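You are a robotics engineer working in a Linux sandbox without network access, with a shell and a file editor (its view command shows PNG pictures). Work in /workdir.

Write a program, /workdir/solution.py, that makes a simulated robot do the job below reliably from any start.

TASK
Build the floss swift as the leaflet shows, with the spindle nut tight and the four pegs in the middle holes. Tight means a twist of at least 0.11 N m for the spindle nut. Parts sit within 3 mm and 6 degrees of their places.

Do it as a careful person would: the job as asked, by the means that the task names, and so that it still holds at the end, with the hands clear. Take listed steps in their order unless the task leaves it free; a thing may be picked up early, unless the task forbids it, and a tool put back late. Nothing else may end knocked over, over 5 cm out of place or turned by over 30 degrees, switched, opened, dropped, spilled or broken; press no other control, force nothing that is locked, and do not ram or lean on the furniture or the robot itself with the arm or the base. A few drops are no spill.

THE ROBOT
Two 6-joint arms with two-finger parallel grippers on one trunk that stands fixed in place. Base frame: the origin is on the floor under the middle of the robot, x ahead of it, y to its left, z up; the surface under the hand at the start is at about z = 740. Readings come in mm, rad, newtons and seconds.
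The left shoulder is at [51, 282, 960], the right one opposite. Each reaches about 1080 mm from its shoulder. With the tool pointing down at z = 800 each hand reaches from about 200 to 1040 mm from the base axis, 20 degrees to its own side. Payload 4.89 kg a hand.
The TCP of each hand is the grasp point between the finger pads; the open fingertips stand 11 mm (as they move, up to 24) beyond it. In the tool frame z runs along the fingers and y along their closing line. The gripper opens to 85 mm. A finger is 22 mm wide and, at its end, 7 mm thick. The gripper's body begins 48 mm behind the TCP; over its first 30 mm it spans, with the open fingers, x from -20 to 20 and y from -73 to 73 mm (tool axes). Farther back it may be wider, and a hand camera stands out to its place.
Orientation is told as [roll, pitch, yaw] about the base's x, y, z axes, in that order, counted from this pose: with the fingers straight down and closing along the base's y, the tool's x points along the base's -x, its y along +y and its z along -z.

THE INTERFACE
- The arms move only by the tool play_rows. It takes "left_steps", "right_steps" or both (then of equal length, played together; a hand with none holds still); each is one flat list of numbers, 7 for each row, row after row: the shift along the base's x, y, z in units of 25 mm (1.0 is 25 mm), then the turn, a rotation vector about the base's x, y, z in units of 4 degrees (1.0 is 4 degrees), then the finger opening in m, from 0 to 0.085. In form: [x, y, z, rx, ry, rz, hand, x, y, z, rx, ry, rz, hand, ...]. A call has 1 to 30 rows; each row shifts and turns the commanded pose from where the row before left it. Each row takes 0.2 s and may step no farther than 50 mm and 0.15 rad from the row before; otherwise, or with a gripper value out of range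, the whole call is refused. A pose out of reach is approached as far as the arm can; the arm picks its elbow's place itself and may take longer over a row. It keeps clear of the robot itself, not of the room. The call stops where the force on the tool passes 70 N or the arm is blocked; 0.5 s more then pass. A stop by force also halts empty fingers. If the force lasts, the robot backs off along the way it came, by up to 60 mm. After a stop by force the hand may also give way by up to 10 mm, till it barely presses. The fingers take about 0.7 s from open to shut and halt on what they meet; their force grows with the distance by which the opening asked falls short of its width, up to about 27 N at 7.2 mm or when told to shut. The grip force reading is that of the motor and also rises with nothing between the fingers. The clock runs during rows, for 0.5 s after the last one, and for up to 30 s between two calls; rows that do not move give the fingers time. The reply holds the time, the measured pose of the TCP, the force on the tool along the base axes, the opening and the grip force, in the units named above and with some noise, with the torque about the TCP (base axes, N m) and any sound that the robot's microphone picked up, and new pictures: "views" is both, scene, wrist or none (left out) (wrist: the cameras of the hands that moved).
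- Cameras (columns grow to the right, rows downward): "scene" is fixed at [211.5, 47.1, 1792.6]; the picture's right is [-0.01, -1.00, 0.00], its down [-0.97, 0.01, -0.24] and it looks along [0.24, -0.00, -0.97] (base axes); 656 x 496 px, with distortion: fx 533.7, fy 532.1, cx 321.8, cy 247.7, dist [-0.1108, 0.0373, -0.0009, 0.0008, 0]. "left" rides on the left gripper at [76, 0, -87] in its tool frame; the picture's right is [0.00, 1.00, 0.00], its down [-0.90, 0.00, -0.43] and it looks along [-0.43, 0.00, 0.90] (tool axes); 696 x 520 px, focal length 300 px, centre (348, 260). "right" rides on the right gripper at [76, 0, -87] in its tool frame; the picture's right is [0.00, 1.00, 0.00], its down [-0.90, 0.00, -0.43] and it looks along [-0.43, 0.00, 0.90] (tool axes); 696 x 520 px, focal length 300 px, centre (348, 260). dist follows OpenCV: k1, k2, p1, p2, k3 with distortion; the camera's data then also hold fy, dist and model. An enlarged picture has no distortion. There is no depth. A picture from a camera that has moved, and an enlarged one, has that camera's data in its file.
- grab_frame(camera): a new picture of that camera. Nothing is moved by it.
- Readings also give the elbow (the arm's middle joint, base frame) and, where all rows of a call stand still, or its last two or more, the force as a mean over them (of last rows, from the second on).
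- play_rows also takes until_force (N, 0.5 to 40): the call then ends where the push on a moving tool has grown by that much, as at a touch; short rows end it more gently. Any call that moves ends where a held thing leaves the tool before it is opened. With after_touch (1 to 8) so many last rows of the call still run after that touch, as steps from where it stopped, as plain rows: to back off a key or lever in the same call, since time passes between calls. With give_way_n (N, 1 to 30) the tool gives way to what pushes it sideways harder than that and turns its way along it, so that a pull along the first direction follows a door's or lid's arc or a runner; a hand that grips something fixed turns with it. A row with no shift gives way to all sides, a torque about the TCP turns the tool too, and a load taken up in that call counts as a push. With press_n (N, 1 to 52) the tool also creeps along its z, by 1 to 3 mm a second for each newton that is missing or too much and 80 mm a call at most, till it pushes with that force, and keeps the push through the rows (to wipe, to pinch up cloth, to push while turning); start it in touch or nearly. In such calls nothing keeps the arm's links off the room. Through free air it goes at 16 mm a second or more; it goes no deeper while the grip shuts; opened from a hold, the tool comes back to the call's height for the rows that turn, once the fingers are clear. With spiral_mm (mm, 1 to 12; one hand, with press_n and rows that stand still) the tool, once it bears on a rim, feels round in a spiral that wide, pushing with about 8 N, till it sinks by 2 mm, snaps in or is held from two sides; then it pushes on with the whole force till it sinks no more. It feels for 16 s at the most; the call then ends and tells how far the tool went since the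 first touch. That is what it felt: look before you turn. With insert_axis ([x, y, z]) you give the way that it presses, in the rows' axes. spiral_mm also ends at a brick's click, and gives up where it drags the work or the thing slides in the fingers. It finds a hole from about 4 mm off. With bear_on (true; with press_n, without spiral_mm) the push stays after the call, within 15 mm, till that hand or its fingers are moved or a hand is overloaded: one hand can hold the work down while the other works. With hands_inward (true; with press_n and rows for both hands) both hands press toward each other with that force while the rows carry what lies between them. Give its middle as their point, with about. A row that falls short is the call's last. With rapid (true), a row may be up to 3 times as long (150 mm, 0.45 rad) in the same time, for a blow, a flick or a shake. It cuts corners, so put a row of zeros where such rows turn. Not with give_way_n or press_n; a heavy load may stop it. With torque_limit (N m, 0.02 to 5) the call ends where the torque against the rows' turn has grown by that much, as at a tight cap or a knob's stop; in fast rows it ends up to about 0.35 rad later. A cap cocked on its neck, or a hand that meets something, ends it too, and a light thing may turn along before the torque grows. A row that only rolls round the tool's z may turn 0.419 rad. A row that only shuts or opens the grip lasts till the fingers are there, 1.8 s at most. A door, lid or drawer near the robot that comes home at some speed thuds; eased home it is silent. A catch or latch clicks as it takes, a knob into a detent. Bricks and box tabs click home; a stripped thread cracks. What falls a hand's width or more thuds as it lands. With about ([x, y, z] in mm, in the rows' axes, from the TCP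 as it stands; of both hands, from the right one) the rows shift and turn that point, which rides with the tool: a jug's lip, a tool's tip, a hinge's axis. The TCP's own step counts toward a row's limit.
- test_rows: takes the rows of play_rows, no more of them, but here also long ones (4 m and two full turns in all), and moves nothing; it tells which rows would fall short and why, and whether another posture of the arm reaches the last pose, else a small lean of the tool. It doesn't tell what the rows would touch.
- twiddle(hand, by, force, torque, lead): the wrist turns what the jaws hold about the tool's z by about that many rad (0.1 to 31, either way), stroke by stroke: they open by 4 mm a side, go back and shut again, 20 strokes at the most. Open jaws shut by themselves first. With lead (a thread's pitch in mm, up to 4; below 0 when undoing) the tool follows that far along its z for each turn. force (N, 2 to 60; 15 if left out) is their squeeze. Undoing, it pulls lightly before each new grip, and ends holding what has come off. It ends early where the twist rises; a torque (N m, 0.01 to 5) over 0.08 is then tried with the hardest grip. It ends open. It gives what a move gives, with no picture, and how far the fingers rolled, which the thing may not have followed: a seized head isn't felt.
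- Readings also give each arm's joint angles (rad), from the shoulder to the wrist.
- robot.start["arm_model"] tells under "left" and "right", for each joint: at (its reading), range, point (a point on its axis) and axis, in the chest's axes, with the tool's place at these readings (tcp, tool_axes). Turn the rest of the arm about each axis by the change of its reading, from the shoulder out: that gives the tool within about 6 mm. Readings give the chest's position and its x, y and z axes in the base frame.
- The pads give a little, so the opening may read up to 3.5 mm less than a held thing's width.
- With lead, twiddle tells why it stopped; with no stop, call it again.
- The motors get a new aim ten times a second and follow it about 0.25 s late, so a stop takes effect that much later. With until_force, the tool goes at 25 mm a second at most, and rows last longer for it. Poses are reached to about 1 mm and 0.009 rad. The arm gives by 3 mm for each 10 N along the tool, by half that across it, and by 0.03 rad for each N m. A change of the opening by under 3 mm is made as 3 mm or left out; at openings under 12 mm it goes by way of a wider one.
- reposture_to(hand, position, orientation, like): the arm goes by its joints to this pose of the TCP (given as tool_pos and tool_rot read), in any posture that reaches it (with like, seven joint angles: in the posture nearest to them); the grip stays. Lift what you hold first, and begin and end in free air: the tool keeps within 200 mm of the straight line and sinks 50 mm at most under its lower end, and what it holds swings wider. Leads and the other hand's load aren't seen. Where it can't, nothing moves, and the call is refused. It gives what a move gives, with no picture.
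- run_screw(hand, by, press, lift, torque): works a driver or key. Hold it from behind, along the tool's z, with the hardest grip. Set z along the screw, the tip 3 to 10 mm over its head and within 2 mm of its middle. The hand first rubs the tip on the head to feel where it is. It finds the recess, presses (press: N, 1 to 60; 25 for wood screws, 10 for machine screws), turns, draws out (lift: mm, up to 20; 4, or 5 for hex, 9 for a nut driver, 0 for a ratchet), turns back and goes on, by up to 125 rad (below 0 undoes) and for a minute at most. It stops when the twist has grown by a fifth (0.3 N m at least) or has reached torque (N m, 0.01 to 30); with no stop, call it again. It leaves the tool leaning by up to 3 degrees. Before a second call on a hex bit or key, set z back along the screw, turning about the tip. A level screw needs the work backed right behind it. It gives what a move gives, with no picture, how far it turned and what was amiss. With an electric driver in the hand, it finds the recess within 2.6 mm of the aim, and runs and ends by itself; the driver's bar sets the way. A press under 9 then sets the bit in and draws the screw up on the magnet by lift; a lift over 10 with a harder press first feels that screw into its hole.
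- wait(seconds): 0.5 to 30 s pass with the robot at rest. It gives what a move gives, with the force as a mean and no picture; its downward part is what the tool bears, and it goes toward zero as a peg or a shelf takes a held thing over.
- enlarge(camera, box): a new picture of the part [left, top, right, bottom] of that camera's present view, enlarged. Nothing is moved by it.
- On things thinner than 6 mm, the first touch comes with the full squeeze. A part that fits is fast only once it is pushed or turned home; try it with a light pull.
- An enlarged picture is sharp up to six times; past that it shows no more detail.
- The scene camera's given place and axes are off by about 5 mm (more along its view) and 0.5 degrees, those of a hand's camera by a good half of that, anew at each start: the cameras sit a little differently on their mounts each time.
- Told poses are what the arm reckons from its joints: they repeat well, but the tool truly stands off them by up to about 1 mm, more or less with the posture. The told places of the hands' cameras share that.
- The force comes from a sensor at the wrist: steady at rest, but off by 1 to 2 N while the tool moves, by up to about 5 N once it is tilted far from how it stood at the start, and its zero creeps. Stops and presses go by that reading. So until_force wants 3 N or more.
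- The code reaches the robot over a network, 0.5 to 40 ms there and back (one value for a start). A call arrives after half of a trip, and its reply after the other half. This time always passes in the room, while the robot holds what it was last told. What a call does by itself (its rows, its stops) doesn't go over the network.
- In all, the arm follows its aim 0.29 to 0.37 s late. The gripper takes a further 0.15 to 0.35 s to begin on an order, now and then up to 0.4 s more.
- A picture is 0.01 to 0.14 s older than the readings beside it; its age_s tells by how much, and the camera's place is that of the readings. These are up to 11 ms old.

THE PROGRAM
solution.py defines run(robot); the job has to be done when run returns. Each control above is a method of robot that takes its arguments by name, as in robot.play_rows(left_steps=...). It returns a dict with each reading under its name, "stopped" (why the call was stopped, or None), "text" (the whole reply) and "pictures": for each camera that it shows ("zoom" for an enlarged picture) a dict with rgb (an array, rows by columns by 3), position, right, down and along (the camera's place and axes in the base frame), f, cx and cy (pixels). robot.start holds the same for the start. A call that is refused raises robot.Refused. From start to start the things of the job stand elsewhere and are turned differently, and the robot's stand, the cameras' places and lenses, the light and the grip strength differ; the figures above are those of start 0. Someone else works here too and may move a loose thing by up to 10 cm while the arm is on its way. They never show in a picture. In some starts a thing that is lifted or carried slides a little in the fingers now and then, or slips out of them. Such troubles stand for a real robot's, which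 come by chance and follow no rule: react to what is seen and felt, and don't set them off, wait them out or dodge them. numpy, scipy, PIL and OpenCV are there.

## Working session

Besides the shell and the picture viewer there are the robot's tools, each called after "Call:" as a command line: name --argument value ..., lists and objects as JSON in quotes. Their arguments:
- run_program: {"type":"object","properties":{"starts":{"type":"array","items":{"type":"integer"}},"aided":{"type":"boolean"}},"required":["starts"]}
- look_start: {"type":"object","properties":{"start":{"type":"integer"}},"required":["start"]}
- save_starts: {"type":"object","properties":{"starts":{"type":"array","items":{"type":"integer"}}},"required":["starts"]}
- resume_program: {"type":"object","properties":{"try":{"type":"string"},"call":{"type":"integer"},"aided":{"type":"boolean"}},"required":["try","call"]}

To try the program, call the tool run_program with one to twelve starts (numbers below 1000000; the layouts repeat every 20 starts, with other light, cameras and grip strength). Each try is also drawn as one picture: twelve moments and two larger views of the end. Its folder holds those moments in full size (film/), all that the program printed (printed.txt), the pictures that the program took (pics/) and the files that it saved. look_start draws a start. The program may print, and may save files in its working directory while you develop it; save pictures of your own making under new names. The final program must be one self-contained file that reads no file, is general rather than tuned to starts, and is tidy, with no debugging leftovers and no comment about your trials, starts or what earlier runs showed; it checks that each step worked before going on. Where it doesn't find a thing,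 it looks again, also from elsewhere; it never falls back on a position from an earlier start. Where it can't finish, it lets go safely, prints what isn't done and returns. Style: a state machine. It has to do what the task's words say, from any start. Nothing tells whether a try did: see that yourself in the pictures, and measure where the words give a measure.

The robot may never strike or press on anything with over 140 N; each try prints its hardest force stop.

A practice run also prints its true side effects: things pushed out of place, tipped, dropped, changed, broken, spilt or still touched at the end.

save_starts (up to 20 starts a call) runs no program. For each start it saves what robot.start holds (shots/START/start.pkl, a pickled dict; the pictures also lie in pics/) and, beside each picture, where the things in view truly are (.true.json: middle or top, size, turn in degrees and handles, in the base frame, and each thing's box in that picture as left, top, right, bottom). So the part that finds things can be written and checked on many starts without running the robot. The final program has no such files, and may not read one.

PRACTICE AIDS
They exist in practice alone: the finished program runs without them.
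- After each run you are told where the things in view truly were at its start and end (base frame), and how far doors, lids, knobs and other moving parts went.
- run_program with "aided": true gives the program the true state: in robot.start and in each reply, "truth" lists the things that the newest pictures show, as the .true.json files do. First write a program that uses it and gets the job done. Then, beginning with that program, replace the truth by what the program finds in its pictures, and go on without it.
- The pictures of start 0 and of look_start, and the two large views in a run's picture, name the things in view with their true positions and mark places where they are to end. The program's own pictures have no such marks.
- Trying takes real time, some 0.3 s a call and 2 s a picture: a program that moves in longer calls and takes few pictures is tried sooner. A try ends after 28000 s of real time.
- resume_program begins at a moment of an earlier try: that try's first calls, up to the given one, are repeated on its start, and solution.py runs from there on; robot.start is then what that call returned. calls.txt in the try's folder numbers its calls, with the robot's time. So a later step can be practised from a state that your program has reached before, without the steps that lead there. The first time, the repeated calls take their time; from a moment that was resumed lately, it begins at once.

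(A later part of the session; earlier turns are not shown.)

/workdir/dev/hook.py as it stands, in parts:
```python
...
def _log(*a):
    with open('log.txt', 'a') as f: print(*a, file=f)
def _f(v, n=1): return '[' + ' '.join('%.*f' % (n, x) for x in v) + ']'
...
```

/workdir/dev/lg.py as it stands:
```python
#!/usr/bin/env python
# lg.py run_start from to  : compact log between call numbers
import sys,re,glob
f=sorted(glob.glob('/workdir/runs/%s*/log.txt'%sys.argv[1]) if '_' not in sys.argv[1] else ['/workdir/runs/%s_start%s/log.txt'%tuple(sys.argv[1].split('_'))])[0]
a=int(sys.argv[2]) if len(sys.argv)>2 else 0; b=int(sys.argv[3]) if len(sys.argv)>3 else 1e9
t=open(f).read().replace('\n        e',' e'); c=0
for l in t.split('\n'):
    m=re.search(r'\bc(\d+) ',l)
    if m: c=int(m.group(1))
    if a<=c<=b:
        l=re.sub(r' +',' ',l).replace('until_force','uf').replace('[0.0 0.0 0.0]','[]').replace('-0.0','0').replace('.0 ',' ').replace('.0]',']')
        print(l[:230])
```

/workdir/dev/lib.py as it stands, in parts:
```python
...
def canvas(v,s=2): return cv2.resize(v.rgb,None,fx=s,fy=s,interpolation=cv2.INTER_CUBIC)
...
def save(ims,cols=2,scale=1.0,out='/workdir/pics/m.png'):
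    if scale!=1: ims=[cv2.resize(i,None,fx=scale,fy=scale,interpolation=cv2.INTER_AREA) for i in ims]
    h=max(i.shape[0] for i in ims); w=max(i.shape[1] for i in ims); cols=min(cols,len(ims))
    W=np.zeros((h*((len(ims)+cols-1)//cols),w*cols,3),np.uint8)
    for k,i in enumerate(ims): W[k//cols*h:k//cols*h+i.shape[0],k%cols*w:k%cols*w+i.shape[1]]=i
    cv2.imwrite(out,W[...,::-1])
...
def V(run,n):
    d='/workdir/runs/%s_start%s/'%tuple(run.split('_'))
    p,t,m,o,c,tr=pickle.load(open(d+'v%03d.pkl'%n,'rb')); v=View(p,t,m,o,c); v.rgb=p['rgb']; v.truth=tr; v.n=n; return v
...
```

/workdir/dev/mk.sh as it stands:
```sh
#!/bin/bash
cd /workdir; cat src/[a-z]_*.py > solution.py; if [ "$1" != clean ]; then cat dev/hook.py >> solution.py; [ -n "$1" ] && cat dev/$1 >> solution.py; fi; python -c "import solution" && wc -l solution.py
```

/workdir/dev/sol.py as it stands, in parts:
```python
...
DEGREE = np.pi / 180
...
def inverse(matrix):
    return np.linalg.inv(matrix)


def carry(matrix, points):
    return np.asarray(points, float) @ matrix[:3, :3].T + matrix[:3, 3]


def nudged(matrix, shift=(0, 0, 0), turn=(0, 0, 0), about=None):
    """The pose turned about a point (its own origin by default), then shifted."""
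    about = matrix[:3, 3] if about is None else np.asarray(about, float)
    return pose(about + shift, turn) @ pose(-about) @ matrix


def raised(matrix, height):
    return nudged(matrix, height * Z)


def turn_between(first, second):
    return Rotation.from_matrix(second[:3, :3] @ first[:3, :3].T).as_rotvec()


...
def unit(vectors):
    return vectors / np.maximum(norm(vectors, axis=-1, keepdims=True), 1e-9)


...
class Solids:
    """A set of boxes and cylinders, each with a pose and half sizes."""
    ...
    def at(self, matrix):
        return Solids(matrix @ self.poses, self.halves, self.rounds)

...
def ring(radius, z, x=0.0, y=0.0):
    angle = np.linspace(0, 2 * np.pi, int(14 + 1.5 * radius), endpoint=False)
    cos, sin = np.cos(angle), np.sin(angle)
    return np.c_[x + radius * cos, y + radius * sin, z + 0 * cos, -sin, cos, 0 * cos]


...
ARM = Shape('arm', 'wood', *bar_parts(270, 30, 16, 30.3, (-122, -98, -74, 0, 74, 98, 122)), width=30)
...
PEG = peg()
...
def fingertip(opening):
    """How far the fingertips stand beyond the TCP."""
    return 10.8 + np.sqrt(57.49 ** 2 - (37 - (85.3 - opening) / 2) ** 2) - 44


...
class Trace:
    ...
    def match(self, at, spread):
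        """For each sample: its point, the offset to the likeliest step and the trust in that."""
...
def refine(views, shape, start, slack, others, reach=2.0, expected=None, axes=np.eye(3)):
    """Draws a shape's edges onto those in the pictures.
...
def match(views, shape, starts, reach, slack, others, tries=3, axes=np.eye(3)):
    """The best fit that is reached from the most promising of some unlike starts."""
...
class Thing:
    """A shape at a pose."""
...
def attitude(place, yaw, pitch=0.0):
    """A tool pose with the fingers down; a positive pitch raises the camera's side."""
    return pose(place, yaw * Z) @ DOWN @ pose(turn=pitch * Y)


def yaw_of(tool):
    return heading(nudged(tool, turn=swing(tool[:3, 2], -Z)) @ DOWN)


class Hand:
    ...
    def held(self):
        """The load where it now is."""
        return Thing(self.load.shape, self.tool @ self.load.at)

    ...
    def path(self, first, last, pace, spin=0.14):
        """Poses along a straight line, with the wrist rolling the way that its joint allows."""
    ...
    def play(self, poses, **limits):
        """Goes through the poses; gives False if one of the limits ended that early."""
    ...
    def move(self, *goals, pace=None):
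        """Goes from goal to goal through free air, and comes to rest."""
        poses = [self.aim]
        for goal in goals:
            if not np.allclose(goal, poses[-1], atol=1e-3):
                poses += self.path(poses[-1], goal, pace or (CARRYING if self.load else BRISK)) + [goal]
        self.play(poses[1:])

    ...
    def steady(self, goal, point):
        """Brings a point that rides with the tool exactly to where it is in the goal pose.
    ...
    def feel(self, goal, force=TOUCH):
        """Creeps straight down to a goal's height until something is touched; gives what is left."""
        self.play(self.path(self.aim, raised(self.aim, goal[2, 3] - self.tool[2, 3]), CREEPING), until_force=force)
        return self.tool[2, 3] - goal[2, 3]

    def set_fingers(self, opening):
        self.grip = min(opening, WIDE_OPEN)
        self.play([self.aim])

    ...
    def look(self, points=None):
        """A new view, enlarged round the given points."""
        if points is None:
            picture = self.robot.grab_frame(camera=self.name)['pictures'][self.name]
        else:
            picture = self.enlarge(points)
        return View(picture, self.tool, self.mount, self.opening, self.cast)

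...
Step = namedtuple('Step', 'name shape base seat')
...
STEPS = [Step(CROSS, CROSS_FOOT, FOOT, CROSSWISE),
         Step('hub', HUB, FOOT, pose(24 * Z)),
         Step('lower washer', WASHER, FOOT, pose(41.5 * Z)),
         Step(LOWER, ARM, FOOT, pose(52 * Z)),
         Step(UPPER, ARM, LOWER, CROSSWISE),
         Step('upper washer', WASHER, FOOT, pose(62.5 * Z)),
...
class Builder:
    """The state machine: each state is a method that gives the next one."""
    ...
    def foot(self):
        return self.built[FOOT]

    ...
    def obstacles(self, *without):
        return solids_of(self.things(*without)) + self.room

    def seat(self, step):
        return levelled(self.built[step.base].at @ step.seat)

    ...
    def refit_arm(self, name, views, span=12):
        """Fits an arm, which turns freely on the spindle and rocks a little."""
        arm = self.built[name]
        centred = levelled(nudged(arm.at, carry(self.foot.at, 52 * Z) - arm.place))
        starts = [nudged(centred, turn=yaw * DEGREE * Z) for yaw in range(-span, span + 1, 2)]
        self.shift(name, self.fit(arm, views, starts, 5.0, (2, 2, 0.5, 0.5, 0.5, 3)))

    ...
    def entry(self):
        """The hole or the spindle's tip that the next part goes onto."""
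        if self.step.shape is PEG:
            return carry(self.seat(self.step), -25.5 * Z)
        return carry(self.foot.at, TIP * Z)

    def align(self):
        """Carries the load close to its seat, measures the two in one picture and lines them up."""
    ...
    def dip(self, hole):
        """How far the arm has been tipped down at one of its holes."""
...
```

Call:
resume_program --try "runs/024_start5" --call 345 --aided true

```text
start 5: the program ran to its end; ended at 556 s after 94 calls; force stops 0; side effects: none; picture: runs/028_start5/film.png
truly, at the start (base frame, mm): cross foot middle [595.0, 295.0, 758.0], turned 0.0 degrees; wooden hub middle [465.0, -155.0, 764.0], turned -143.0 degrees; nylon washer middle [590.0, -175.0, 760.0], turned -90.0 degrees; nylon washer middle [670.0, -175.0, 760.0], turned -90.0 degrees; swift arm middle [603.0, 365.0, 757.0], turned 0.0 degrees; swift arm middle [603.0, 430.0, 757.0], turned 0.0 degrees; swift peg middle [505.0, -95.0, 790.0], turned -90.0 degrees; swift peg middle [565.0, -95.0, 790.0], turned -90.0 degrees; swift peg middle [625.0, -95.0, 790.0], turned -90.0 degrees; swift peg middle [685.0, -95.0, 790.0], turned -90.0 degrees; spindle nut middle [455.0, -277.0, 751.0], turned 6.0 degrees; spindle foot middle [600.0, 100.0, 791.0], turned -90.0 degrees; floss swift board middle [595.0, 100.0, 752.0], turned -90.0 degrees
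truly, at the end (base frame, mm): cross foot middle [601.0, 100.0, 758.0], turned -13.0 degrees; wooden hub middle [601.0, 100.0, 782.0], turned -157.0 degrees; nylon washer middle [600.0, 100.0, 820.0], turned -71.0 degrees; swift arm middle [600.0, 100.0, 810.0], turned -103.0 degrees; swift arm middle [600.0, 100.0, 810.0], turned -13.0 degrees; swift peg middle [505.0, 123.0, 843.0], turned -14.0 degrees; swift peg middle [579.0, 5.0, 843.0], turned -102.0 degrees; swift peg middle [622.0, 196.0, 843.0], turned -103.0 degrees; swift peg middle [685.0, -95.0, 790.0], turned -89.0 degrees; spindle nut middle [601.0, 100.0, 831.0], turned 87.0 degrees; floss swift board middle [595.0, 100.0, 752.0], turned -90.0 degrees; spindle foot middle [601.0, 100.0, 791.0], turned -104.0 degrees; swift leaflet middle [926.0, 78.0, 873.0], turned -93.0 degrees
shut open 16.8 merit 0.70 rise [0.5 0.1 -0.3] in tool [-0.5 0.1 11.5] tilt [0.3 -0.0 0.0]
lifted open 16.8 merit 0.69 rise [0.4 0.0 8.3] in tool [-0.4 0.1 11.3] tilt [0.2 -0.1 0.0]
loose 16.0 open 16.0 merit 0.71 rise [0.3 0.1 6.0] in tool [-0.3 0.1 13.6] tilt [0.1 -0.0 0.0]
down open 16.0 merit 0.69 rise [0.7 0.4 -0.4] in tool [-0.5 0.1 11.2] tilt [0.1 -0.1 0.0]
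shut open 16.8 merit 0.69 rise [0.7 0.3 -0.3] in tool [-0.5 0.0 11.1] tilt [0.1 -0.1 0.0]
lifted open 16.8 merit 0.73 rise [0.3 0.4 8.9] in tool [-0.5 0.0 11.0] tilt [0.1 -0.2 0.0]
loose 15.5 open 18.4 merit 0.73 rise [0.3 0.2 -0.6] in tool [-0.4 -0.3 20.6] tilt [-0.5 -0.1 0.0]
down open 18.9 merit 0.70 rise [0.5 0.2 -0.6] in tool [0.1 -0.3 18.2] tilt [-0.4 0.4 0.0]
shut open 18.9 merit 0.69 rise [0.1 0.2 -0.2] in tool [0.3 -0.2 17.8] tilt [-0.2 -0.0 0.0]
lifted open 18.9 merit 0.71 rise [-0.4 0.2 1.5] in tool [0.0 -0.2 17.9] tilt [-0.2 -0.2 0.0]
loose 16.5 open 18.9 merit 0.70 rise [-0.4 0.2 1.6] in tool [0.0 -0.2 17.9] tilt [-0.2 -0.2 0.0]
down open 18.9 merit 0.71 rise [0.1 0.4 -0.6] in tool [0.5 -0.3 17.5] tilt [-0.4 0.8 0.0]
shut open 18.9 merit 0.67 rise [-0.4 0.6 -0.4] in tool [1.0 -0.2 17.3] tilt [-0.1 -0.0 0.0]
lifted open 18.9 merit 0.68 rise [-0.4 -0.0 1.5] in tool [0.3 -0.2 17.4] tilt [-0.5 -1.0 0.0]
loose 17.0 open 18.4 merit 0.74 rise [0.2 -0.1 -0.7] in tool [-0.2 -0.2 20.5] tilt [-0.3 -0.0 0.0]
down open 16.3 merit 0.68 rise [0.3 -0.3 -0.6] in tool [-0.1 -0.2 11.2] tilt [-0.0 -0.0 0.0]
shut open 16.3 merit 0.67 rise [0.3 -0.2 -0.5] in tool [-0.1 -0.1 11.0] tilt [-0.2 -0.0 0.0]
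lifted open 16.8 merit 0.71 rise [-0.1 0.0 8.1] in tool [-0.1 -0.0 11.0] tilt [-0.2 -0.0 0.0]
loose 17.5 open 17.9 merit 0.73 rise [-0.0 -0.3 5.2] in tool [-0.1 -0.3 13.9] tilt [-0.5 -0.0 0.0]
down open 17.9 merit 0.73 rise [0.1 -0.5 -0.3] in tool [-0.1 -0.6 10.5] tilt [-0.0 -0.1 0.0]
shut open 16.3 merit 0.66 rise [0.2 0.0 -0.3] in tool [-0.2 -0.1 10.3] tilt [-0.4 0.0 0.0]
lifted open 16.3 merit 0.67 rise [0.3 0.3 8.3] in tool [-0.3 -0.1 10.5] tilt [-0.4 0.1 0.0]
loose 16.0 open 16.0 merit 0.68 rise [0.0 0.4 5.1] in tool [-0.1 -0.1 13.7] tilt [-0.0 -0.0 0.0]
down open 16.0 merit 0.68 rise [0.1 0.3 -0.9] in tool [-0.2 -0.0 10.8] tilt [-0.0 -0.1 0.0]
```

```bash
cd /workdir/dev; cat > x_drop2.py <<'E'
ORDER = 'upper'
if ORDER == 'upper':
    STEPS[-4:] = [Step(s.name, PEG, t.base, t.seat) for s, t in zip(STEPS[-4:], STEPS[-2:] + STEPS[-4:-2])]
    PEG_STEPS = STEPS[-4:]
def _ins(self):
    hand, goal, hole = self.hand, self.choice.tool, self.entry()
    for k in range(4):
        hand.feel(raised(goal, self.depth - 3.5), 3.0)
        d = self.dip(hole)
        print(self.step.name, 'dip %.1f' % d)
        if d < 0.8: return self.release
        hand.move(raised(hand.aim, 12), pace=1.5)
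        return self.align
Builder.insert_peg = _ins
def _go(b):
    hand = b.hand
    state = b.align
    while True:
        if state == b.release:
            step = b.step
            hand.load = None
            for k in range(4):
                hand.set_fingers(hand.opening + 4)
                hand.play([hand.aim] * 3)
                v = [hand.look()]
                arm = b.built[step.base]
                was = arm.at
                b.refit_arm(step.base, v, 40)
                part = Thing(PEG, b.seat(step))
                pf = match(v, PEG, [raised(part.at, r) for r in (0, 4, 8, 12)], 3.0, (1, 1, 3, 3, 3, 3), b.obstacles())
                print(step.name, k, 'arm', _f(np.degrees(turn_between(was, arm.at))), 'peg %.2f' % pf.merit, _f(pf.at[:3, 3] - part.place))
                if pf.merit < .45: return
                hand.set_fingers(hand.opening + 8)
                hand.move(attitude(carry(part.at, (16 + fingertip(18.6)) * Z), yaw_of(hand.aim)), pace=4.0)
                if k < 3:
                    hand.set_fingers(0)
                    hand.move(raised(hand.aim, 10), pace=2.0)
        state = state()
        if state == b.true_up: break
E
./res.py 024_5 282 x_drop2.py align
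```

```text
1748 solution.py
/workdir/runs/024_start5/s282_align.pkl
```

Call:
resume_program --try "runs/024_start5" --call 282 --aided true

```text
start 5: the program ran to its end; ended at 528 s after 89 calls; force stops 0; side effects: none; picture: runs/029_start5/film.png
truly, at the start (base frame, mm): cross foot middle [595.0, 295.0, 758.0], turned 0.0 degrees; wooden hub middle [465.0, -155.0, 764.0], turned -143.0 degrees; nylon washer middle [590.0, -175.0, 760.0], turned -90.0 degrees; nylon washer middle [670.0, -175.0, 760.0], turned -90.0 degrees; swift arm middle [603.0, 365.0, 757.0], turned 0.0 degrees; swift arm middle [603.0, 430.0, 757.0], turned 0.0 degrees; swift peg middle [505.0, -95.0, 790.0], turned -90.0 degrees; swift peg middle [565.0, -95.0, 790.0], turned -90.0 degrees; swift peg middle [625.0, -95.0, 790.0], turned -90.0 degrees; swift peg middle [685.0, -95.0, 790.0], turned -90.0 degrees; spindle nut middle [455.0, -277.0, 751.0], turned 6.0 degrees; spindle foot middle [600.0, 100.0, 791.0], turned -90.0 degrees; floss swift board middle [595.0, 100.0, 752.0], turned -90.0 degrees
truly, at the end (base frame, mm): cross foot middle [601.0, 100.0, 758.0], turned -13.0 degrees; wooden hub middle [601.0, 100.0, 782.0], turned -157.0 degrees; nylon washer middle [601.0, 100.0, 820.0], turned -70.0 degrees; swift arm middle [601.0, 100.0, 810.0], turned -105.0 degrees; swift arm middle [601.0, 100.0, 810.0], turned -15.0 degrees; swift peg middle [505.0, -95.0, 790.0], turned -90.0 degrees; swift peg middle [565.0, -95.0, 790.0], turned -90.0 degrees; swift peg middle [506.0, 125.0, 843.0], turned -26.0 degrees; swift peg middle [719.0, 209.0, 758.0], turned 4.0 degrees; spindle nut middle [601.0, 100.0, 831.0], turned 87.0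 degrees; spindle foot middle [601.0, 100.0, 791.0], turned -104.0 degrees; floss swift board middle [595.0, 100.0, 752.0], turned -90.0 degrees; swift leaflet middle [926.0, 78.0, 873.0], turned -93.0 degrees
first peg dip -0.2
first peg 0 arm [-0.1 -0.0 0.1] peg 0.78 [0.1 -0.1 0.2]
first peg 1 arm [0.1 -0.1 -0.0] peg 0.77 [-0.3 -0.2 0.3]
first peg 2 arm [-0.1 -0.0 0.0] peg 0.77 [-0.2 -0.7 1.0]
first peg 3 arm [0.0 0.1 -0.8] peg 0.77 [0.1 0.0 0.4]
second peg dip -0.0
second peg 0 arm [0.0 0.2 -0.3] peg 0.78 [-0.1 -0.4 0.9]
second peg 1 arm [-0.0 -0.1 0.2] peg 0.78 [-0.1 0.2 -0.1]
second peg 2 arm [0.0 -0.0 0.0] peg 0.77 [-0.3 -0.0 0.1]
second peg 3 arm [0.0 -0.0 -1.4] peg 0.16 [3.1 -2.6 0.0]
```

```bash
cd /workdir/dev; cat > x_scan.py <<'E'
STEPS[-4:] = [Step(s.name, PEG, t.base, t.seat) for s, t in zip(STEPS[-4:], STEPS[-1:] + STEPS[-4:-1])]
PEG_STEPS = STEPS[-4:]
def _rel(b, views):
    hand = b.hand; arm = b.built[b.step.base]
    ax = hand.tool[:3, :3]
    pf = refine(views[:1], PEG, hand.held.at, (3, 1, 3, 1, 5, 1), Solids(), 1.0, axes=ax)
    down = unit(np.cross(Z, b.entry() - arm.place))
    af = match(views, ARM, [nudged(arm.at, turn=t * DEGREE * down) for t in (0, 2, 4, -2)], 2.0, (1, 1, 1, 1, 3, 2), b.obstacles(arm) + hand.held.solids)
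    hole = carry(af.at @ inverse(arm.at), b.entry())
    return carry(pf.at, -39.5 * Z) - hole, b.entry()[2] - hole[2], af.merit
def _go(b):
    hand = b.hand
    step = b.step
    rng = np.random.default_rng(1)
    offs = [(r, 0) for r in (0, .3, .6, .9, 1.2, -.3, -.6, -.9)] + [(0.2, t) for t in (.4, .8, 1.2, -.4, -.8, -1.2)] + list(rng.normal(0, .35, (14, 2)))
    for dr, dt in offs:
        was = b.built[step.base].at
        b.refit_arm(step.base, [hand.look()], 40)
        jump = np.degrees(turn_between(was, b.built[step.base].at))[2]
        b.align()
        goal, hole = b.choice.tool, b.entry()
        out = unit((hole - b.foot.place) * (1, 1, 0)); tan = np.cross(Z, out)
        over = nudged(raised(goal, b.depth + 3), dr * out + dt * tan)
        hand.steady(over, hole + 3 * Z)
        res = []
        for enter in (3.0, 5.5):
            hand.play(hand.path(hand.aim, raised(hand.aim, goal[2, 3] + b.depth - enter - hand.tool[2, 3]), 1.6))
            tip = carry(hand.tool @ inverse(raised(goal, b.depth)), hole) - hole
            rel, d, m = _rel(b, [hand.look(hole + ring(40.0, 0)[:, :3]), hand.look()])
            res.append('(%.2f %.2f %.1f) v(%.2f %.2f %.1f) dip %.1f%s|' % (tip @ out, tip @ tan, -tip[2], rel @ out, rel @ tan, -rel[2], d, ' BAD' if m < .6 else ''))
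            if d > 1.0: break
        hand.play(hand.path(hand.aim, raised(hand.aim, enter + 2), 1.5))
        rel, d, m = _rel(b, [hand.look(hole + ring(40.0, 0)[:, :3]), hand.look()])
        _log('R jump %.1f' % jump, *res, 'out %.1f' % d)
        hand.play(hand.path(hand.aim, raised(hand.aim, 12), 2.0))
E
./res.py 024_5 282 x_scan.py align
```

```text
1744 solution.py
/workdir/runs/024_start5/s282_align.pkl
```

Call:
resume_program --try "runs/024_start5" --call 282

```text
start 5: the program ran to its end; ended at 808 s after 548 calls; force stops 0; side effects: swift peg3 is still touched; picture: runs/030_start5/film.png
truly, at the start (base frame, mm): cross foot middle [595.0, 295.0, 758.0], turned 0.0 degrees; wooden hub middle [465.0, -155.0, 764.0], turned -143.0 degrees; nylon washer middle [590.0, -175.0, 760.0], turned -90.0 degrees; nylon washer middle [670.0, -175.0, 760.0], turned -90.0 degrees; swift arm middle [603.0, 365.0, 757.0], turned 0.0 degrees; swift arm middle [603.0, 430.0, 757.0], turned 0.0 degrees; swift peg middle [505.0, -95.0, 790.0], turned -90.0 degrees; swift peg middle [565.0, -95.0, 790.0], turned -90.0 degrees; swift peg middle [625.0, -95.0, 790.0], turned -90.0 degrees; swift peg middle [685.0, -95.0, 790.0], turned -90.0 degrees; spindle nut middle [455.0, -277.0, 751.0], turned 6.0 degrees; spindle foot middle [600.0, 100.0, 791.0], turned -90.0 degrees; floss swift board middle [595.0, 100.0, 752.0], turned -90.0 degrees
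truly, at the end (base frame, mm): cross foot middle [601.0, 100.0, 758.0], turned -13.0 degrees; wooden hub middle [601.0, 100.0, 782.0], turned -157.0 degrees; nylon washer middle [601.0, 100.0, 820.0], turned -74.0 degrees; swift arm middle [601.0, 100.0, 810.0], turned -106.0 degrees; swift arm middle [601.0, 100.0, 810.0], turned -17.0 degrees; swift peg middle [505.0, -95.0, 790.0], turned -90.0 degrees; swift peg middle [565.0, -95.0, 790.0], turned -90.0 degrees; swift peg middle [695.0, 71.0, 872.0], turned -17.0 degrees; spindle nut middle [601.0, 100.0, 831.0], turned 87.0 degrees; spindle foot middle [601.0, 100.0, 791.0], turned -104.0 degrees; floss swift board middle [595.0, 100.0, 752.0], turned -90.0 degrees; swift leaflet middle [926.0, 78.0, 873.0], turned -93.0 degrees
```

```bash
cd /workdir; grep "^R " runs/030_start5/log.txt
```

```text
R jump -0.5 (-0.11 -0.42 2.6) v(-0.07 0.14 2.9) dip -0.3| (-0.13 -0.32 5.4) v(-0.05 0.12 5.7) dip -0.2| out 0.1
R jump -0.4 (0.38 -0.38 2.6) v(0.32 0.08 2.5) dip 0.4| (0.08 -0.20 6.0) v(0.23 0.14 6.1) dip 0.1| out -0.2
R jump -0.4 (0.46 0.11 3.4) v(0.52 -0.09 2.1) dip 1.4| out -0.0
R jump -0.2 (0.86 0.19 3.5) v(0.43 -0.01 2.2) dip 1.2| out -0.3
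R jump 0.1 (0.81 -0.02 3.2) v(0.91 -0.07 1.5) dip 1.6| out -0.1
R jump -0.1 (-0.24 -0.23 3.0) v(-0.14 0.20 3.1) dip -0.2| (-0.24 -0.23 5.0) v(-0.12 0.19 5.2) dip -0.3| out -0.1
R jump -0.4 (-0.29 0.01 3.1) v(-0.55 -0.16 2.0) dip 1.1| out -0.1
R jump -0.1 (-0.76 0.19 3.1) v(-0.67 0.19 1.8) dip 1.3| out 0.2
R jump -0.1 (-0.00 0.70 2.8) v(-0.05 0.24 2.9) dip -0.3| (0.24 0.55 6.1) v(0.00 0.19 6.0) dip -0.0| out -0.3
R jump -0.0 (-0.07 0.77 3.4) v(0.18 0.61 3.5) dip -0.0| (0.02 0.79 5.2) v(0.18 0.67 5.1) dip -0.3| out -0.3
R jump 0.0 (-0.17 0.98 3.5) v(-0.09 0.67 3.7) dip -0.0| (0.19 1.03 5.5) v(-0.03 0.77 5.2) dip 0.0| out -0.2
R jump 0.3 (0.26 -0.22 3.3) v(0.08 0.17 3.4) dip -0.2| (0.23 -0.13 5.7) v(0.11 0.14 5.8) dip 0.0| out -0.1
R jump -0.1 (0.09 -0.75 3.6) v(0.11 0.23 3.5) dip -0.3| (0.33 -0.90 5.6) v(0.13 0.17 5.9) dip -0.4| out -0.4
R jump -0.6 (0.51 -1.20 3.2) v(0.03 -1.55 0.8) dip 2.3| out -0.2
R jump 0.2 (0.27 -0.18 3.0) v(0.35 0.10 2.3) dip 0.6| (0.17 -0.21 5.4) v(0.25 0.20 4.9) dip 0.4| out -0.1
R jump -0.3 (0.26 -0.38 3.4) v(0.00 0.10 3.2) dip -0.0| (0.11 -0.21 5.5) v(0.03 0.08 5.6) dip -0.0| out 0.1
R jump -0.4 (0.13 0.09 3.2) v(0.21 0.21 3.2) dip -0.0| (0.45 0.07 5.3) v(0.22 0.22 5.6) dip -0.1| out 0.0
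R jump -0.2 (-0.36 0.27 3.7) v(-0.30 0.25 2.3) dip 1.4| out -0.1
R jump -0.1 (0.25 0.41 3.5) v(0.22 0.43 3.4) dip -0.0| (0.16 0.39 5.5) v(0.23 0.26 5.6) dip -0.1| out -0.2
R jump -0.0 (0.22 0.02 3.2) v(0.35 0.12 2.4) dip 0.8| (0.32 0.04 5.2) v(0.29 0.17 4.9) dip 0.4| out 0.2
R jump -0.1 (0.03 -0.06 2.9) v(0.08 0.18 3.0) dip -0.2| (0.12 -0.03 5.6) v(0.08 0.18 5.7) dip -0.0| out -0.1
R jump -0.1 (-0.10 -0.15 3.3) v(-0.20 0.21 3.4) dip -0.3| (-0.30 -0.20 5.6) v(-0.18 0.16 5.7) dip -0.1| out -0.1
R jump -0.0 (-0.23 0.05 2.2) v(-0.38 0.00 2.3) dip -0.1| (0.28 0.09 5.7) v(-0.31 0.05 2.3) dip 3.5| out -0.1
R jump -0.2 (0.00 -0.20 3.2) v(0.08 0.17 3.2) dip -0.1| (-0.10 -0.23 5.4) v(0.13 0.13 5.4) dip -0.0| out 0.1
R jump -0.4 (0.15 -0.15 3.4) v(-0.02 0.20 3.1) dip 0.2| (0.15 -0.15 5.4) v(0.04 0.24 5.4) dip 0.1| out 0.2
R jump -0.3 (0.14 0.19 3.5) v(0.22 0.20 3.4) dip -0.1| (0.08 0.22 5.6) v(0.24 0.09 5.6) dip -0.0| out -0.2
R jump -0.0 (-0.57 -0.59 3.0) v(-0.78 -0.86 1.0) dip 2.0| out 0.3
R jump 0.0 (-0.04 0.10 3.3) v(-0.01 0.24 3.3) dip -0.0| (-0.20 -0.05 5.4) v(0.07 0.16 5.6) dip -0.0| out -0.1
```

```bash
cd /workdir; sed -n 205,256p runs/024_start1/log.txt | grep -v "^        e" | cut -c1-150 | sed 's/  */ /g'; echo; sed -n 440,448p runs/024_start3/log.txt | grep " m"| cut -c1-150; sed -n 640,800p runs/024_start3/log.txt | grep -E " m[0-9]+ (spindle|cross|arm)|^[A-Z]" | cut -c1-150 | sed 's/  */ /g' | head -32
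```

```text
 choice ('cost 0.0 room 5.0', '[539.0 315.5 775.6]', 'yaw 0 pitch 0 open 52') 0.02s
PICK (lower arm) c117 t157 wall 224
 c118 t158.9 l n4 [539.1 316.0 802.0] [-0.3 0.0 0.0] F [0.1 0.2 0.8] Tz 0.01 o 53.1 g 0.0 
 c119 t161.4 l n9 [539.1 316.1 776.0] [-0.3 0.0 0.0] F [0.1 0.0 0.4] Tz 0.03 o 53.1 g 0.1 until_force 
 c120 t163.4 l n1 [539.1 316.1 776.0] [-0.2 0.0 0.0] F [0.8 0.0 2.4] Tz 0.08 o 30.0 g 38.1 
 c121 t165.1 l n5 [539.0 316.0 800.3] [-0.3 0.0 0.0] F [0.4 0.0 -0.6] Tz 0.01 o 30.0 g 37.5 
ALIGN (lower arm) c121 t165 wall 234
 choice ('cost 1.6 room 5.0', '[501.4 85.4 828.8]', 'yaw 89 pitch 0 open 43') 0.02s
 c123 t169.6 l n19 [527.2 85.6 871.3] [-0.1 -0.2 89.6] F [0.2 0.3 -0.4] Tz 0.00 o 30.0 g 37.1 
 m23 arm v [124] merit 0.84 seen 91 [527.0 49.6 852.5] tilt [0.3 0.1] up yaw 89.6 d [0.0 0.0 -0.3] err [0.0 0.6 0.5] 0.08s
 m24 spindle foot v [124, 125] merit 0.84 seen 172 [500.7 50.3 757.4] tilt [-0.1 -0.0] up yaw 89.6 d [-0.7 1.1 -0.2] err [-0.3 0.3 -0.6] 0.14s
 choice ('cost 0.8 room 5.0', '[500.8 86.5 828.7]', 'yaw 89 pitch 0 open 43') 0.02s
 c127 t171.9 l n6 [501.0 86.8 863.5] [-0.2 0.2 89.5] F [0.4 0.2 -0.2] Tz 0.02 o 30.0 g 37.2 
THREAD (lower arm) c127 t172 wall 243
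 c128 t175.0 l n12 [501.0 86.4 832.3] [-0.3 0.3 89.6] F [0.4 0.2 0.6] Tz 0.02 o 30.0 g 37.4 until_force STOP row 12
 c129 t176.4 l n4 [500.2 86.5 833.6] [-0.3 0.2 89.6] F [0.8 0.1 -0.3] Tz 0.05 o 30.0 g 38.1 
 c130 t177.5 l n2 [500.4 86.1 832.6] [-0.3 -0.2 89.6] F [0.5 -0.1 1.1] Tz 0.02 o 30.0 g 37.4 until_force STOP row 2 
 c131 t179.0 l n4 [500.9 86.3 835.1] [-0.2 0.1 89.6] F [0.5 0.0 -0.2] Tz 0.01 o 30.0 g 37.8 
 c132 t180.2 l n3 [501.1 85.9 832.3] [-0.3 0.2 89.6] F [0.2 -0.2 1.1] Tz 0.01 o 30.0 g 38.5 until_force STOP row 3 
 c133 t181.7 l n4 [501.0 87.9 834.3] [-0.2 0.2 89.6] F [0.0 -0.4 -0.3] Tz 0.00 o 30.0 g 37.8 
 c134 t182.9 l n2 [501.2 87.7 832.3] [-0.3 0.3 89.6] F [0.0 -0.3 1.3] Tz 0.02 o 30.0 g 37.8 until_force STOP row 2 
 c135 t184.3 l n4 [499.9 86.7 833.7] [-0.3 0.1 89.6] F [0.9 0.9 -0.5] Tz 0.02 o 30.0 g 38.6 
 c136 t185.5 l n2 [499.7 86.7 832.3] [-0.3 0.2 89.6] F [0.6 1.0 0.5] Tz 0.02 o 30.0 g 38.3 until_force STOP row 2 
 c137 t186.9 l n4 [501.3 85.7 834.6] [-0.2 0.1 89.6] F [-0.7 0.6 -0.8] Tz -0.03 o 30.0 g 37.7 
 c138 t188.1 l n2 [501.4 85.5 832.4] [-0.2 0.2 90.0] F [-0.2 0.5 0.6] Tz 0.00 o 30.0 g 37.9 until_force STOP row 2 
 c139 t189.5 l n4 [500.5 87.6 833.8] [-0.2 -0.4 89.6] F [0.8 -1.2 -0.4] Tz 0.03 o 30.0 g 38.1 
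 c140 t190.7 l n2 [500.5 87.2 832.9] [-0.2 -0.3 89.6] F [0.8 -0.3 1.1] Tz 0.02 o 30.0 g 37.3 until_force STOP row 2 
 c141 t192.2 l n4 [500.4 85.7 834.4] [-0.1 -0.1 89.6] F [0.1 1.1 -0.3] Tz 0.01 o 30.0 g 37.3 
 c142 t193.3 l n2 [500.7 85.6 832.3] [-0.2 0.1 89.6] F [0.5 0.5 1.4] Tz 0.01 o 30.0 g 37.8 until_force STOP row 2 
 c143 t194.8 l n4 [501.1 87.4 834.3] [-0.2 0.0 89.6] F [0.2 -0.8 -0.4] Tz 0.00 o 30.0 g 37.7 
 c144 t196.0 l n2 [501.5 87.2 832.3] [-0.1 0.1 89.5] F [0.1 0.0 0.5] Tz 0.00 o 30.0 g 38.0 until_force STOP row 2 
 c145 t197.4 l n4 [499.6 87.3 834.1] [-0.7 -0.1 89.6] F [1.2 0.2 -0.2] Tz 0.04 o 30.0 g 37.4 
 c146 t198.7 l n2 [499.9 87.1 832.3] [-0.6 0.0 89.5] F [0.6 0.2 1.4] Tz 0.03 o 30.0 g 37.9 until_force STOP row 2 
 c147 t200.1 l n4 [500.8 85.2 833.7] [-0.1 0.3 89.6] F [0.3 1.0 -0.2] Tz 0.01 o 30.0 g 38.1 
SETBACK the part did not go down the spindle
RECOVER (lower arm) c147 t200 wall 338

      m36 spindle nut v [234] merit 0.68 seen 57 [551.2 -1.2 831.3] tilt [0.6 0.1] up yaw 90.1 d [0.4 -0.4 0.9] err [0.2 -0.2 0.3] 0.04s
      m37 spindle foot v [236] merit 0.43 seen 57 [551.1 -1.6 757.2] tilt [-0.0 0.0] up yaw 93.8 d [0.4 -0.8 -0.2] err [0.1 -0.6 -0.8] 0.14s
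      m38 cross foot v [236] merit 0.53 seen 26 [553.5 8.8 757.4] tilt [0.0 0.0] dn yaw -178.2 d [2.8 9.6 -0.0] err [2.5 9.8 -0.6] 0.11s
      m39 arm v [236] merit 0.46 seen 254 [550.7 5.9 809.6] tilt [0.0 0.2] up yaw 91.6 d [-2.9 -2.9 0.2] err [-0.3 6.9 -0.4] 0.17s
CHOOSE (None) c344 t460 wall 776
TRUE_UP (None) c344 t460 wall 776
 m72 spindle foot v [346] merit 0.42 seen 61 [549.4 -0.9 757.4] tilt [-0.0 0.0] up yaw 95.0 d [-0.3 -4.5 -0.1] err [-1.6 0.1 -0.6] 0.22s
 m73 cross foot v [346] merit 0.34 seen 9 [549.9 9.4 757.6] tilt [0.0 0.0] dn yaw -177.9 d [0.2 5.8 0.0] err [-1.1 10.4 -0.4] 0.17s
SETBACK the cross foot is not where it was expected
RECOVER (None) c346 t463 wall 780
SURVEY (None) c347 t465 wall 780
 m74 spindle foot v [350, 351] merit 0.29 seen 92 [557.5 0.1 757.7] tilt [-0.0 0.0] up yaw 99.6 d [7.8 -3.5 0.1] err [6.5 1.1 -0.3] 0.39s
 m75 cross foot v [350, 351] merit 0.63 seen 113 [550.3 3.4 757.6] tilt [0.0 0.0] dn yaw -178.5 d [0.6 -0.3 0.0] err [-0.7 4.4 -0.4] 0.32s
 m76 arm v [350, 351] merit 0.80 seen 422 [551.3 -1.7 810.2] tilt [-0.1 0.2] up yaw 91.5 d [0.9 -5.1 0.6] err [0.3 -0.7 0.2] 0.52s
CHOOSE (None) c351 t468 wall 786
TRUE_UP (None) c352 t472 wall 788
 m81 spindle foot v [354] merit 0.44 seen 61 [549.7 -1.1 757.4] tilt [-0.0 0.0] up yaw 94.8 d [-0.6 -4.4 -0.2] err [-1.3 -0.1 -0.6] 0.19s
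 m82 cross foot v [354] merit 0.56 seen 22 [550.6 8.3 757.6] tilt [0.0 0.0] dn yaw -178.4 d [0.3 5.0 -0.0] err [-0.4 9.3 -0.4] 0.15s
 m83 arm v [354] merit 0.48 seen 212 [551.2 6.6 809.9] tilt [0.1 0.2] up yaw 91.5 d [0.5 -1.7 0.4] err [0.2 7.6 -0.1] 0.24s
SETBACK the arm is not where it was expected
RECOVER (None) c354 t474 wall 790
SURVEY (None) c355 t475 wall 791
 m84 spindle foot v [358, 359] merit 0.25 seen 106 [557.5 0.7 757.7] tilt [-0.0 0.0] up yaw 100.1 d [6.9 -7.6 0.1] err [6.5 1.7 -0.3] 0.35s
 m85 cross foot v [358, 359] merit 0.60 seen 112 [550.0 3.4 757.8] tilt [0.0 0.0] dn yaw -178.6 d [-0.6 -4.9 0.2] err [-1.0 4.4 -0.2] 0.27s
 m86 arm v [358, 359] merit 0.78 seen 423 [551.0 -1.6 810.6] tilt [-0.1 0.1] up yaw 91.5 d [1.0 -5.0 0.7] err [0.0 -0.6 0.6] 0.43s
CHOOSE (None) c359 t479 wall 796
TRUE_UP (None) c360 t482 wall 798
 m91 spindle foot v [362] merit 0.45 seen 61 [549.5 -1.1 757.6] tilt [-0.0 0.0] up yaw 94.9 d [-0.5 -4.6 -0.2] err [-1.5 -0.1 -0.4] 0.18s
 m92 cross foot v [362] merit 0.08 seen 67 [546.6 10.4 757.8] tilt [0.0 0.0] dn yaw -157.9 d [-3.4 7.0 -0.0] err [-4.4 11.4 -0.2] 0.14s
SETBACK the cross foot is not where it was expected
RECOVER (None) c362 t484 wall 800
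SURVEY (None) c363 t485 wall 801
 m93 spindle foot v [366, 367] merit 0.23 seen 91 [556.8 0.1 757.8] tilt [-0.0 0.0] up yaw 99.9 d [6.8 -3.4 0.0] err [5.8 1.1 -0.2] 0.34s
 m94 cross foot v [366, 367] merit 0.62 seen 113 [550.1 3.5 757.8] tilt [0.0 0.0] dn yaw -178.6 d [0.1 0.1 -0.1] err [-0.9 4.5 -0.2] 0.28s
 m95 arm v [366, 367] merit 0.78 seen 422 [551.1 -1.5 810.2] tilt [-0.1 0.1] up yaw 91.5 d [1.0 -5.0 0.5] err [0.1 -0.5 0.2] 0.42s
CHOOSE (None) c367 t489 wall 806
```

```bash
cd /workdir; dev/lg.py 024_1 147 172 | cut -c1-150; cd dev; cat > t.py <<'E'
from lib import *
ims=[canvas(V('024_1',125),1)]+[canvas(V('024_3',n),1) for n in (236,350,351)]
save(ims,2)
E
python t.py
```

```text
 c147 t200.1 l n4 [500.8 85.2 833.7] [-0.1 0.3 89.6] F [0.3 1 -0.2] Tz 0.01 o 30 g 38.1 e [-0.6 0.1 -0.6] [-0.3 0.1 0]
SETBACK the part did not go down the spindle
RECOVER (lower arm) c147 t200 wall 338
 c148 t201.1 l n2 [500.8 85.2 833.7] [-0.1 0.3 89.6] F [-0.1 1.2 -0.6] Tz 0.00 o 30 g 38.1 e [-0.6 0.1 -0.6] [-0.3 0.1 0]
 c149 t203 l n6 [501 85.4 921.8] [-0.1 0.3 89.6] F [0.2 0.4 -0.7] Tz 0.00 o 30 g 38.1 e [-0.4 0.3 0.2] [-0.3 0.1 0]
SURVEY (lower arm) c149 t203 wall 344
 c150 t206.2 l n13 [460.2 269.9 1020.2] [0 -0.1 0.2] F [0 0 -0.3] Tz 0.01 o 30 g 38.1 e [-0.2 0.5 0.2] [0 -0.1 0.2]
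 c151 t208.1 r n6 [460.5 -170.9 1020.4] [-0.4 0.2 0.1] F [-0.2 -0.3 0.5] Tz 01 o 85.3 g 0.1 e [0.1 -0.3 0.4] [-0.4 0.2 0.1]
 m25 spindle foot v [152, 153] merit 0.82 seen 449 [500.6 48.5 757.9] tilt [-0.1 0] up yaw 89.3 d [0 -1.8 0.5] err [0.6 -0.5 -0.1] 0.27s
 search v [152, 153] 7 3.1s arm[504 380 757]179 washer[572 -225 759]2 spindle n[391 -345 750]26 peg[406 -145 794]0 peg[466 -145 790]0 peg[528 -145 790
CHOOSE (lower arm) c153 t208 wall 355
 c154 t213.4 r n6 [415.1 -381.6 1040.4] [-0.1 0.2 0.1] F [-0.5 -0.4 -0.8] Tz 0.01 o 85.3 g 0.1 e [-0.3 -1 0.4] [-0.1 0.2 0.1]
ALIGN (lower arm) c154 t213 wall 361
 choice ('cost 1.6 room 5.0', '[500.9 84.7 829.2]', 'yaw 89 pitch 0 open 43') 0.02s
 c156 t217.1 l n15 [526.9 84.9 871.5] [0.1 0.3 89.5] F [0 0.4 -0.1] Tz 0.01 o 30 g 37.6 e [0 0.5 0] [-0.2 0.4 0.2]
 m26 arm v [157] merit 0.85 seen 91 [526.5 48.7 850.2] tilt [2.4 0.1] up yaw 89.4 d [-0.1 0 -2.9] err [-0.5 0.7 0.2] 0.09s
 m27 spindle foot v [157, 158] merit 0.81 seen 178 [500.1 49.5 757.7] tilt [-0.1 0] up yaw 89.4 d [-0.5 1 -0.2] err [0.1 0.5 -0.3] 0.14s
 choice ('cost 0.7 room 5.0', '[500.5 86.6 830.3]', 'yaw 89 pitch 2 open 43') 0.01s
 c160 t219.3 l n6 [500.9 86.9 865] [0 2.3 89.5] F [0.1 -0.3 0] Tz 0.01 o 30 g 37.6 e [0.4 0.3 0.4] [0.4 0 0]
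 c161 t220.4 l n2 [500.8 86.7 864.5] [0 2.3 89.5] F [0.5 0.1 -0.8] Tz 0.00 o 30 g 38.4 e [0.8 0.5 0.2] [0.4 0 0]
 c162 t221.4 l n2 [500.6 86.7 864.9] [0 2.3 89.5] F [0.3 -0.1 -0.2] Tz 0.00 o 30 g 37.5 e [0.9 0.7 0.3] [0.4 0 0]
 c163 t222.4 l n2 [500.4 86.6 864.5] [0 2.3 89.5] F [0.1 -0.5 -0.5] Tz 0.01 o 30 g 38 e [0.8 0.8 0] [0.4 0 0]
THREAD (lower arm) c163 t222 wall 375
 c164 t225.8 l n12 [500.1 86.6 830.3] [0 2.4 89.5] F [0.6 -0.3 0.9] Tz 0.03 o 30 g 38 uf STOP row 12
RELEASE (lower arm) c164 t226 wall 381
 c165 t227 l n1 [500.1 86.6 830.3] [0 2.4 89.5] F [-0.2 -0.4 1] Tz 0.01 o 42.8 g 0 e [] []
 c166 t228.5 l n4 [500 86.7 870.2] [0 2.4 89.5] F [0.1 0.5 0.1] Tz 0.00 o 43.3 g 0.1 e [-0.1 0.1 0.1] []
 m28 arm v [167] merit 0.92 seen 204 [499.9 49.7 810.3] tilt [0 -0.1] up yaw 89.5 d [-0.2 0.1 0.6] err [-0.1 0.7 0.3] 0.05s
CHOOSE (upper arm) c167 t228 wall 386
APPROACH (upper arm) c167 t228 wall 386
 c168 t231.8 l n13 [543.1 334.8 814.8] [-0.2 0.2 -0.2] F [0.2 -0.1 0.3] Tz 0.01 o 52.1 g 0 e [-0.4 -0.4 -0.2] [-0.2 0.2 -0.1]
 m29 arm v [169] merit 0.91 seen 148 [503.1 380.4 757.1] tilt [-0.1 0] dn yaw -0.1 d [-0.5 0.1 0.1] err [0.1 0.4 0.1] 0.06s
 choice ('cost 0 room 5.0', '[539.1 380.3 775.1]', 'yaw 0 pitch 0 open 52') 0.01s
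 c171 t233.2 l n3 [538.6 380.3 813.1] [-0.3 0.2 -0.1] F [0.3 -0.3 0.2] Tz 0.00 o 52.1 g 0.1 e [-0.5 0 0] [-0.2 0.1 0]
 m30 arm v [169, 172] merit 0.95 seen 294 [503 380.4 757.2] tilt [-0.3 0] dn yaw -0.1 d [-0.1 0 0] err [0 0.4 0.2] 0.14s
 choice ('cost 0 room 5.0', '[539 380.4 775.2]', 'yaw 0 pitch 0 open 52') 0.02s
```

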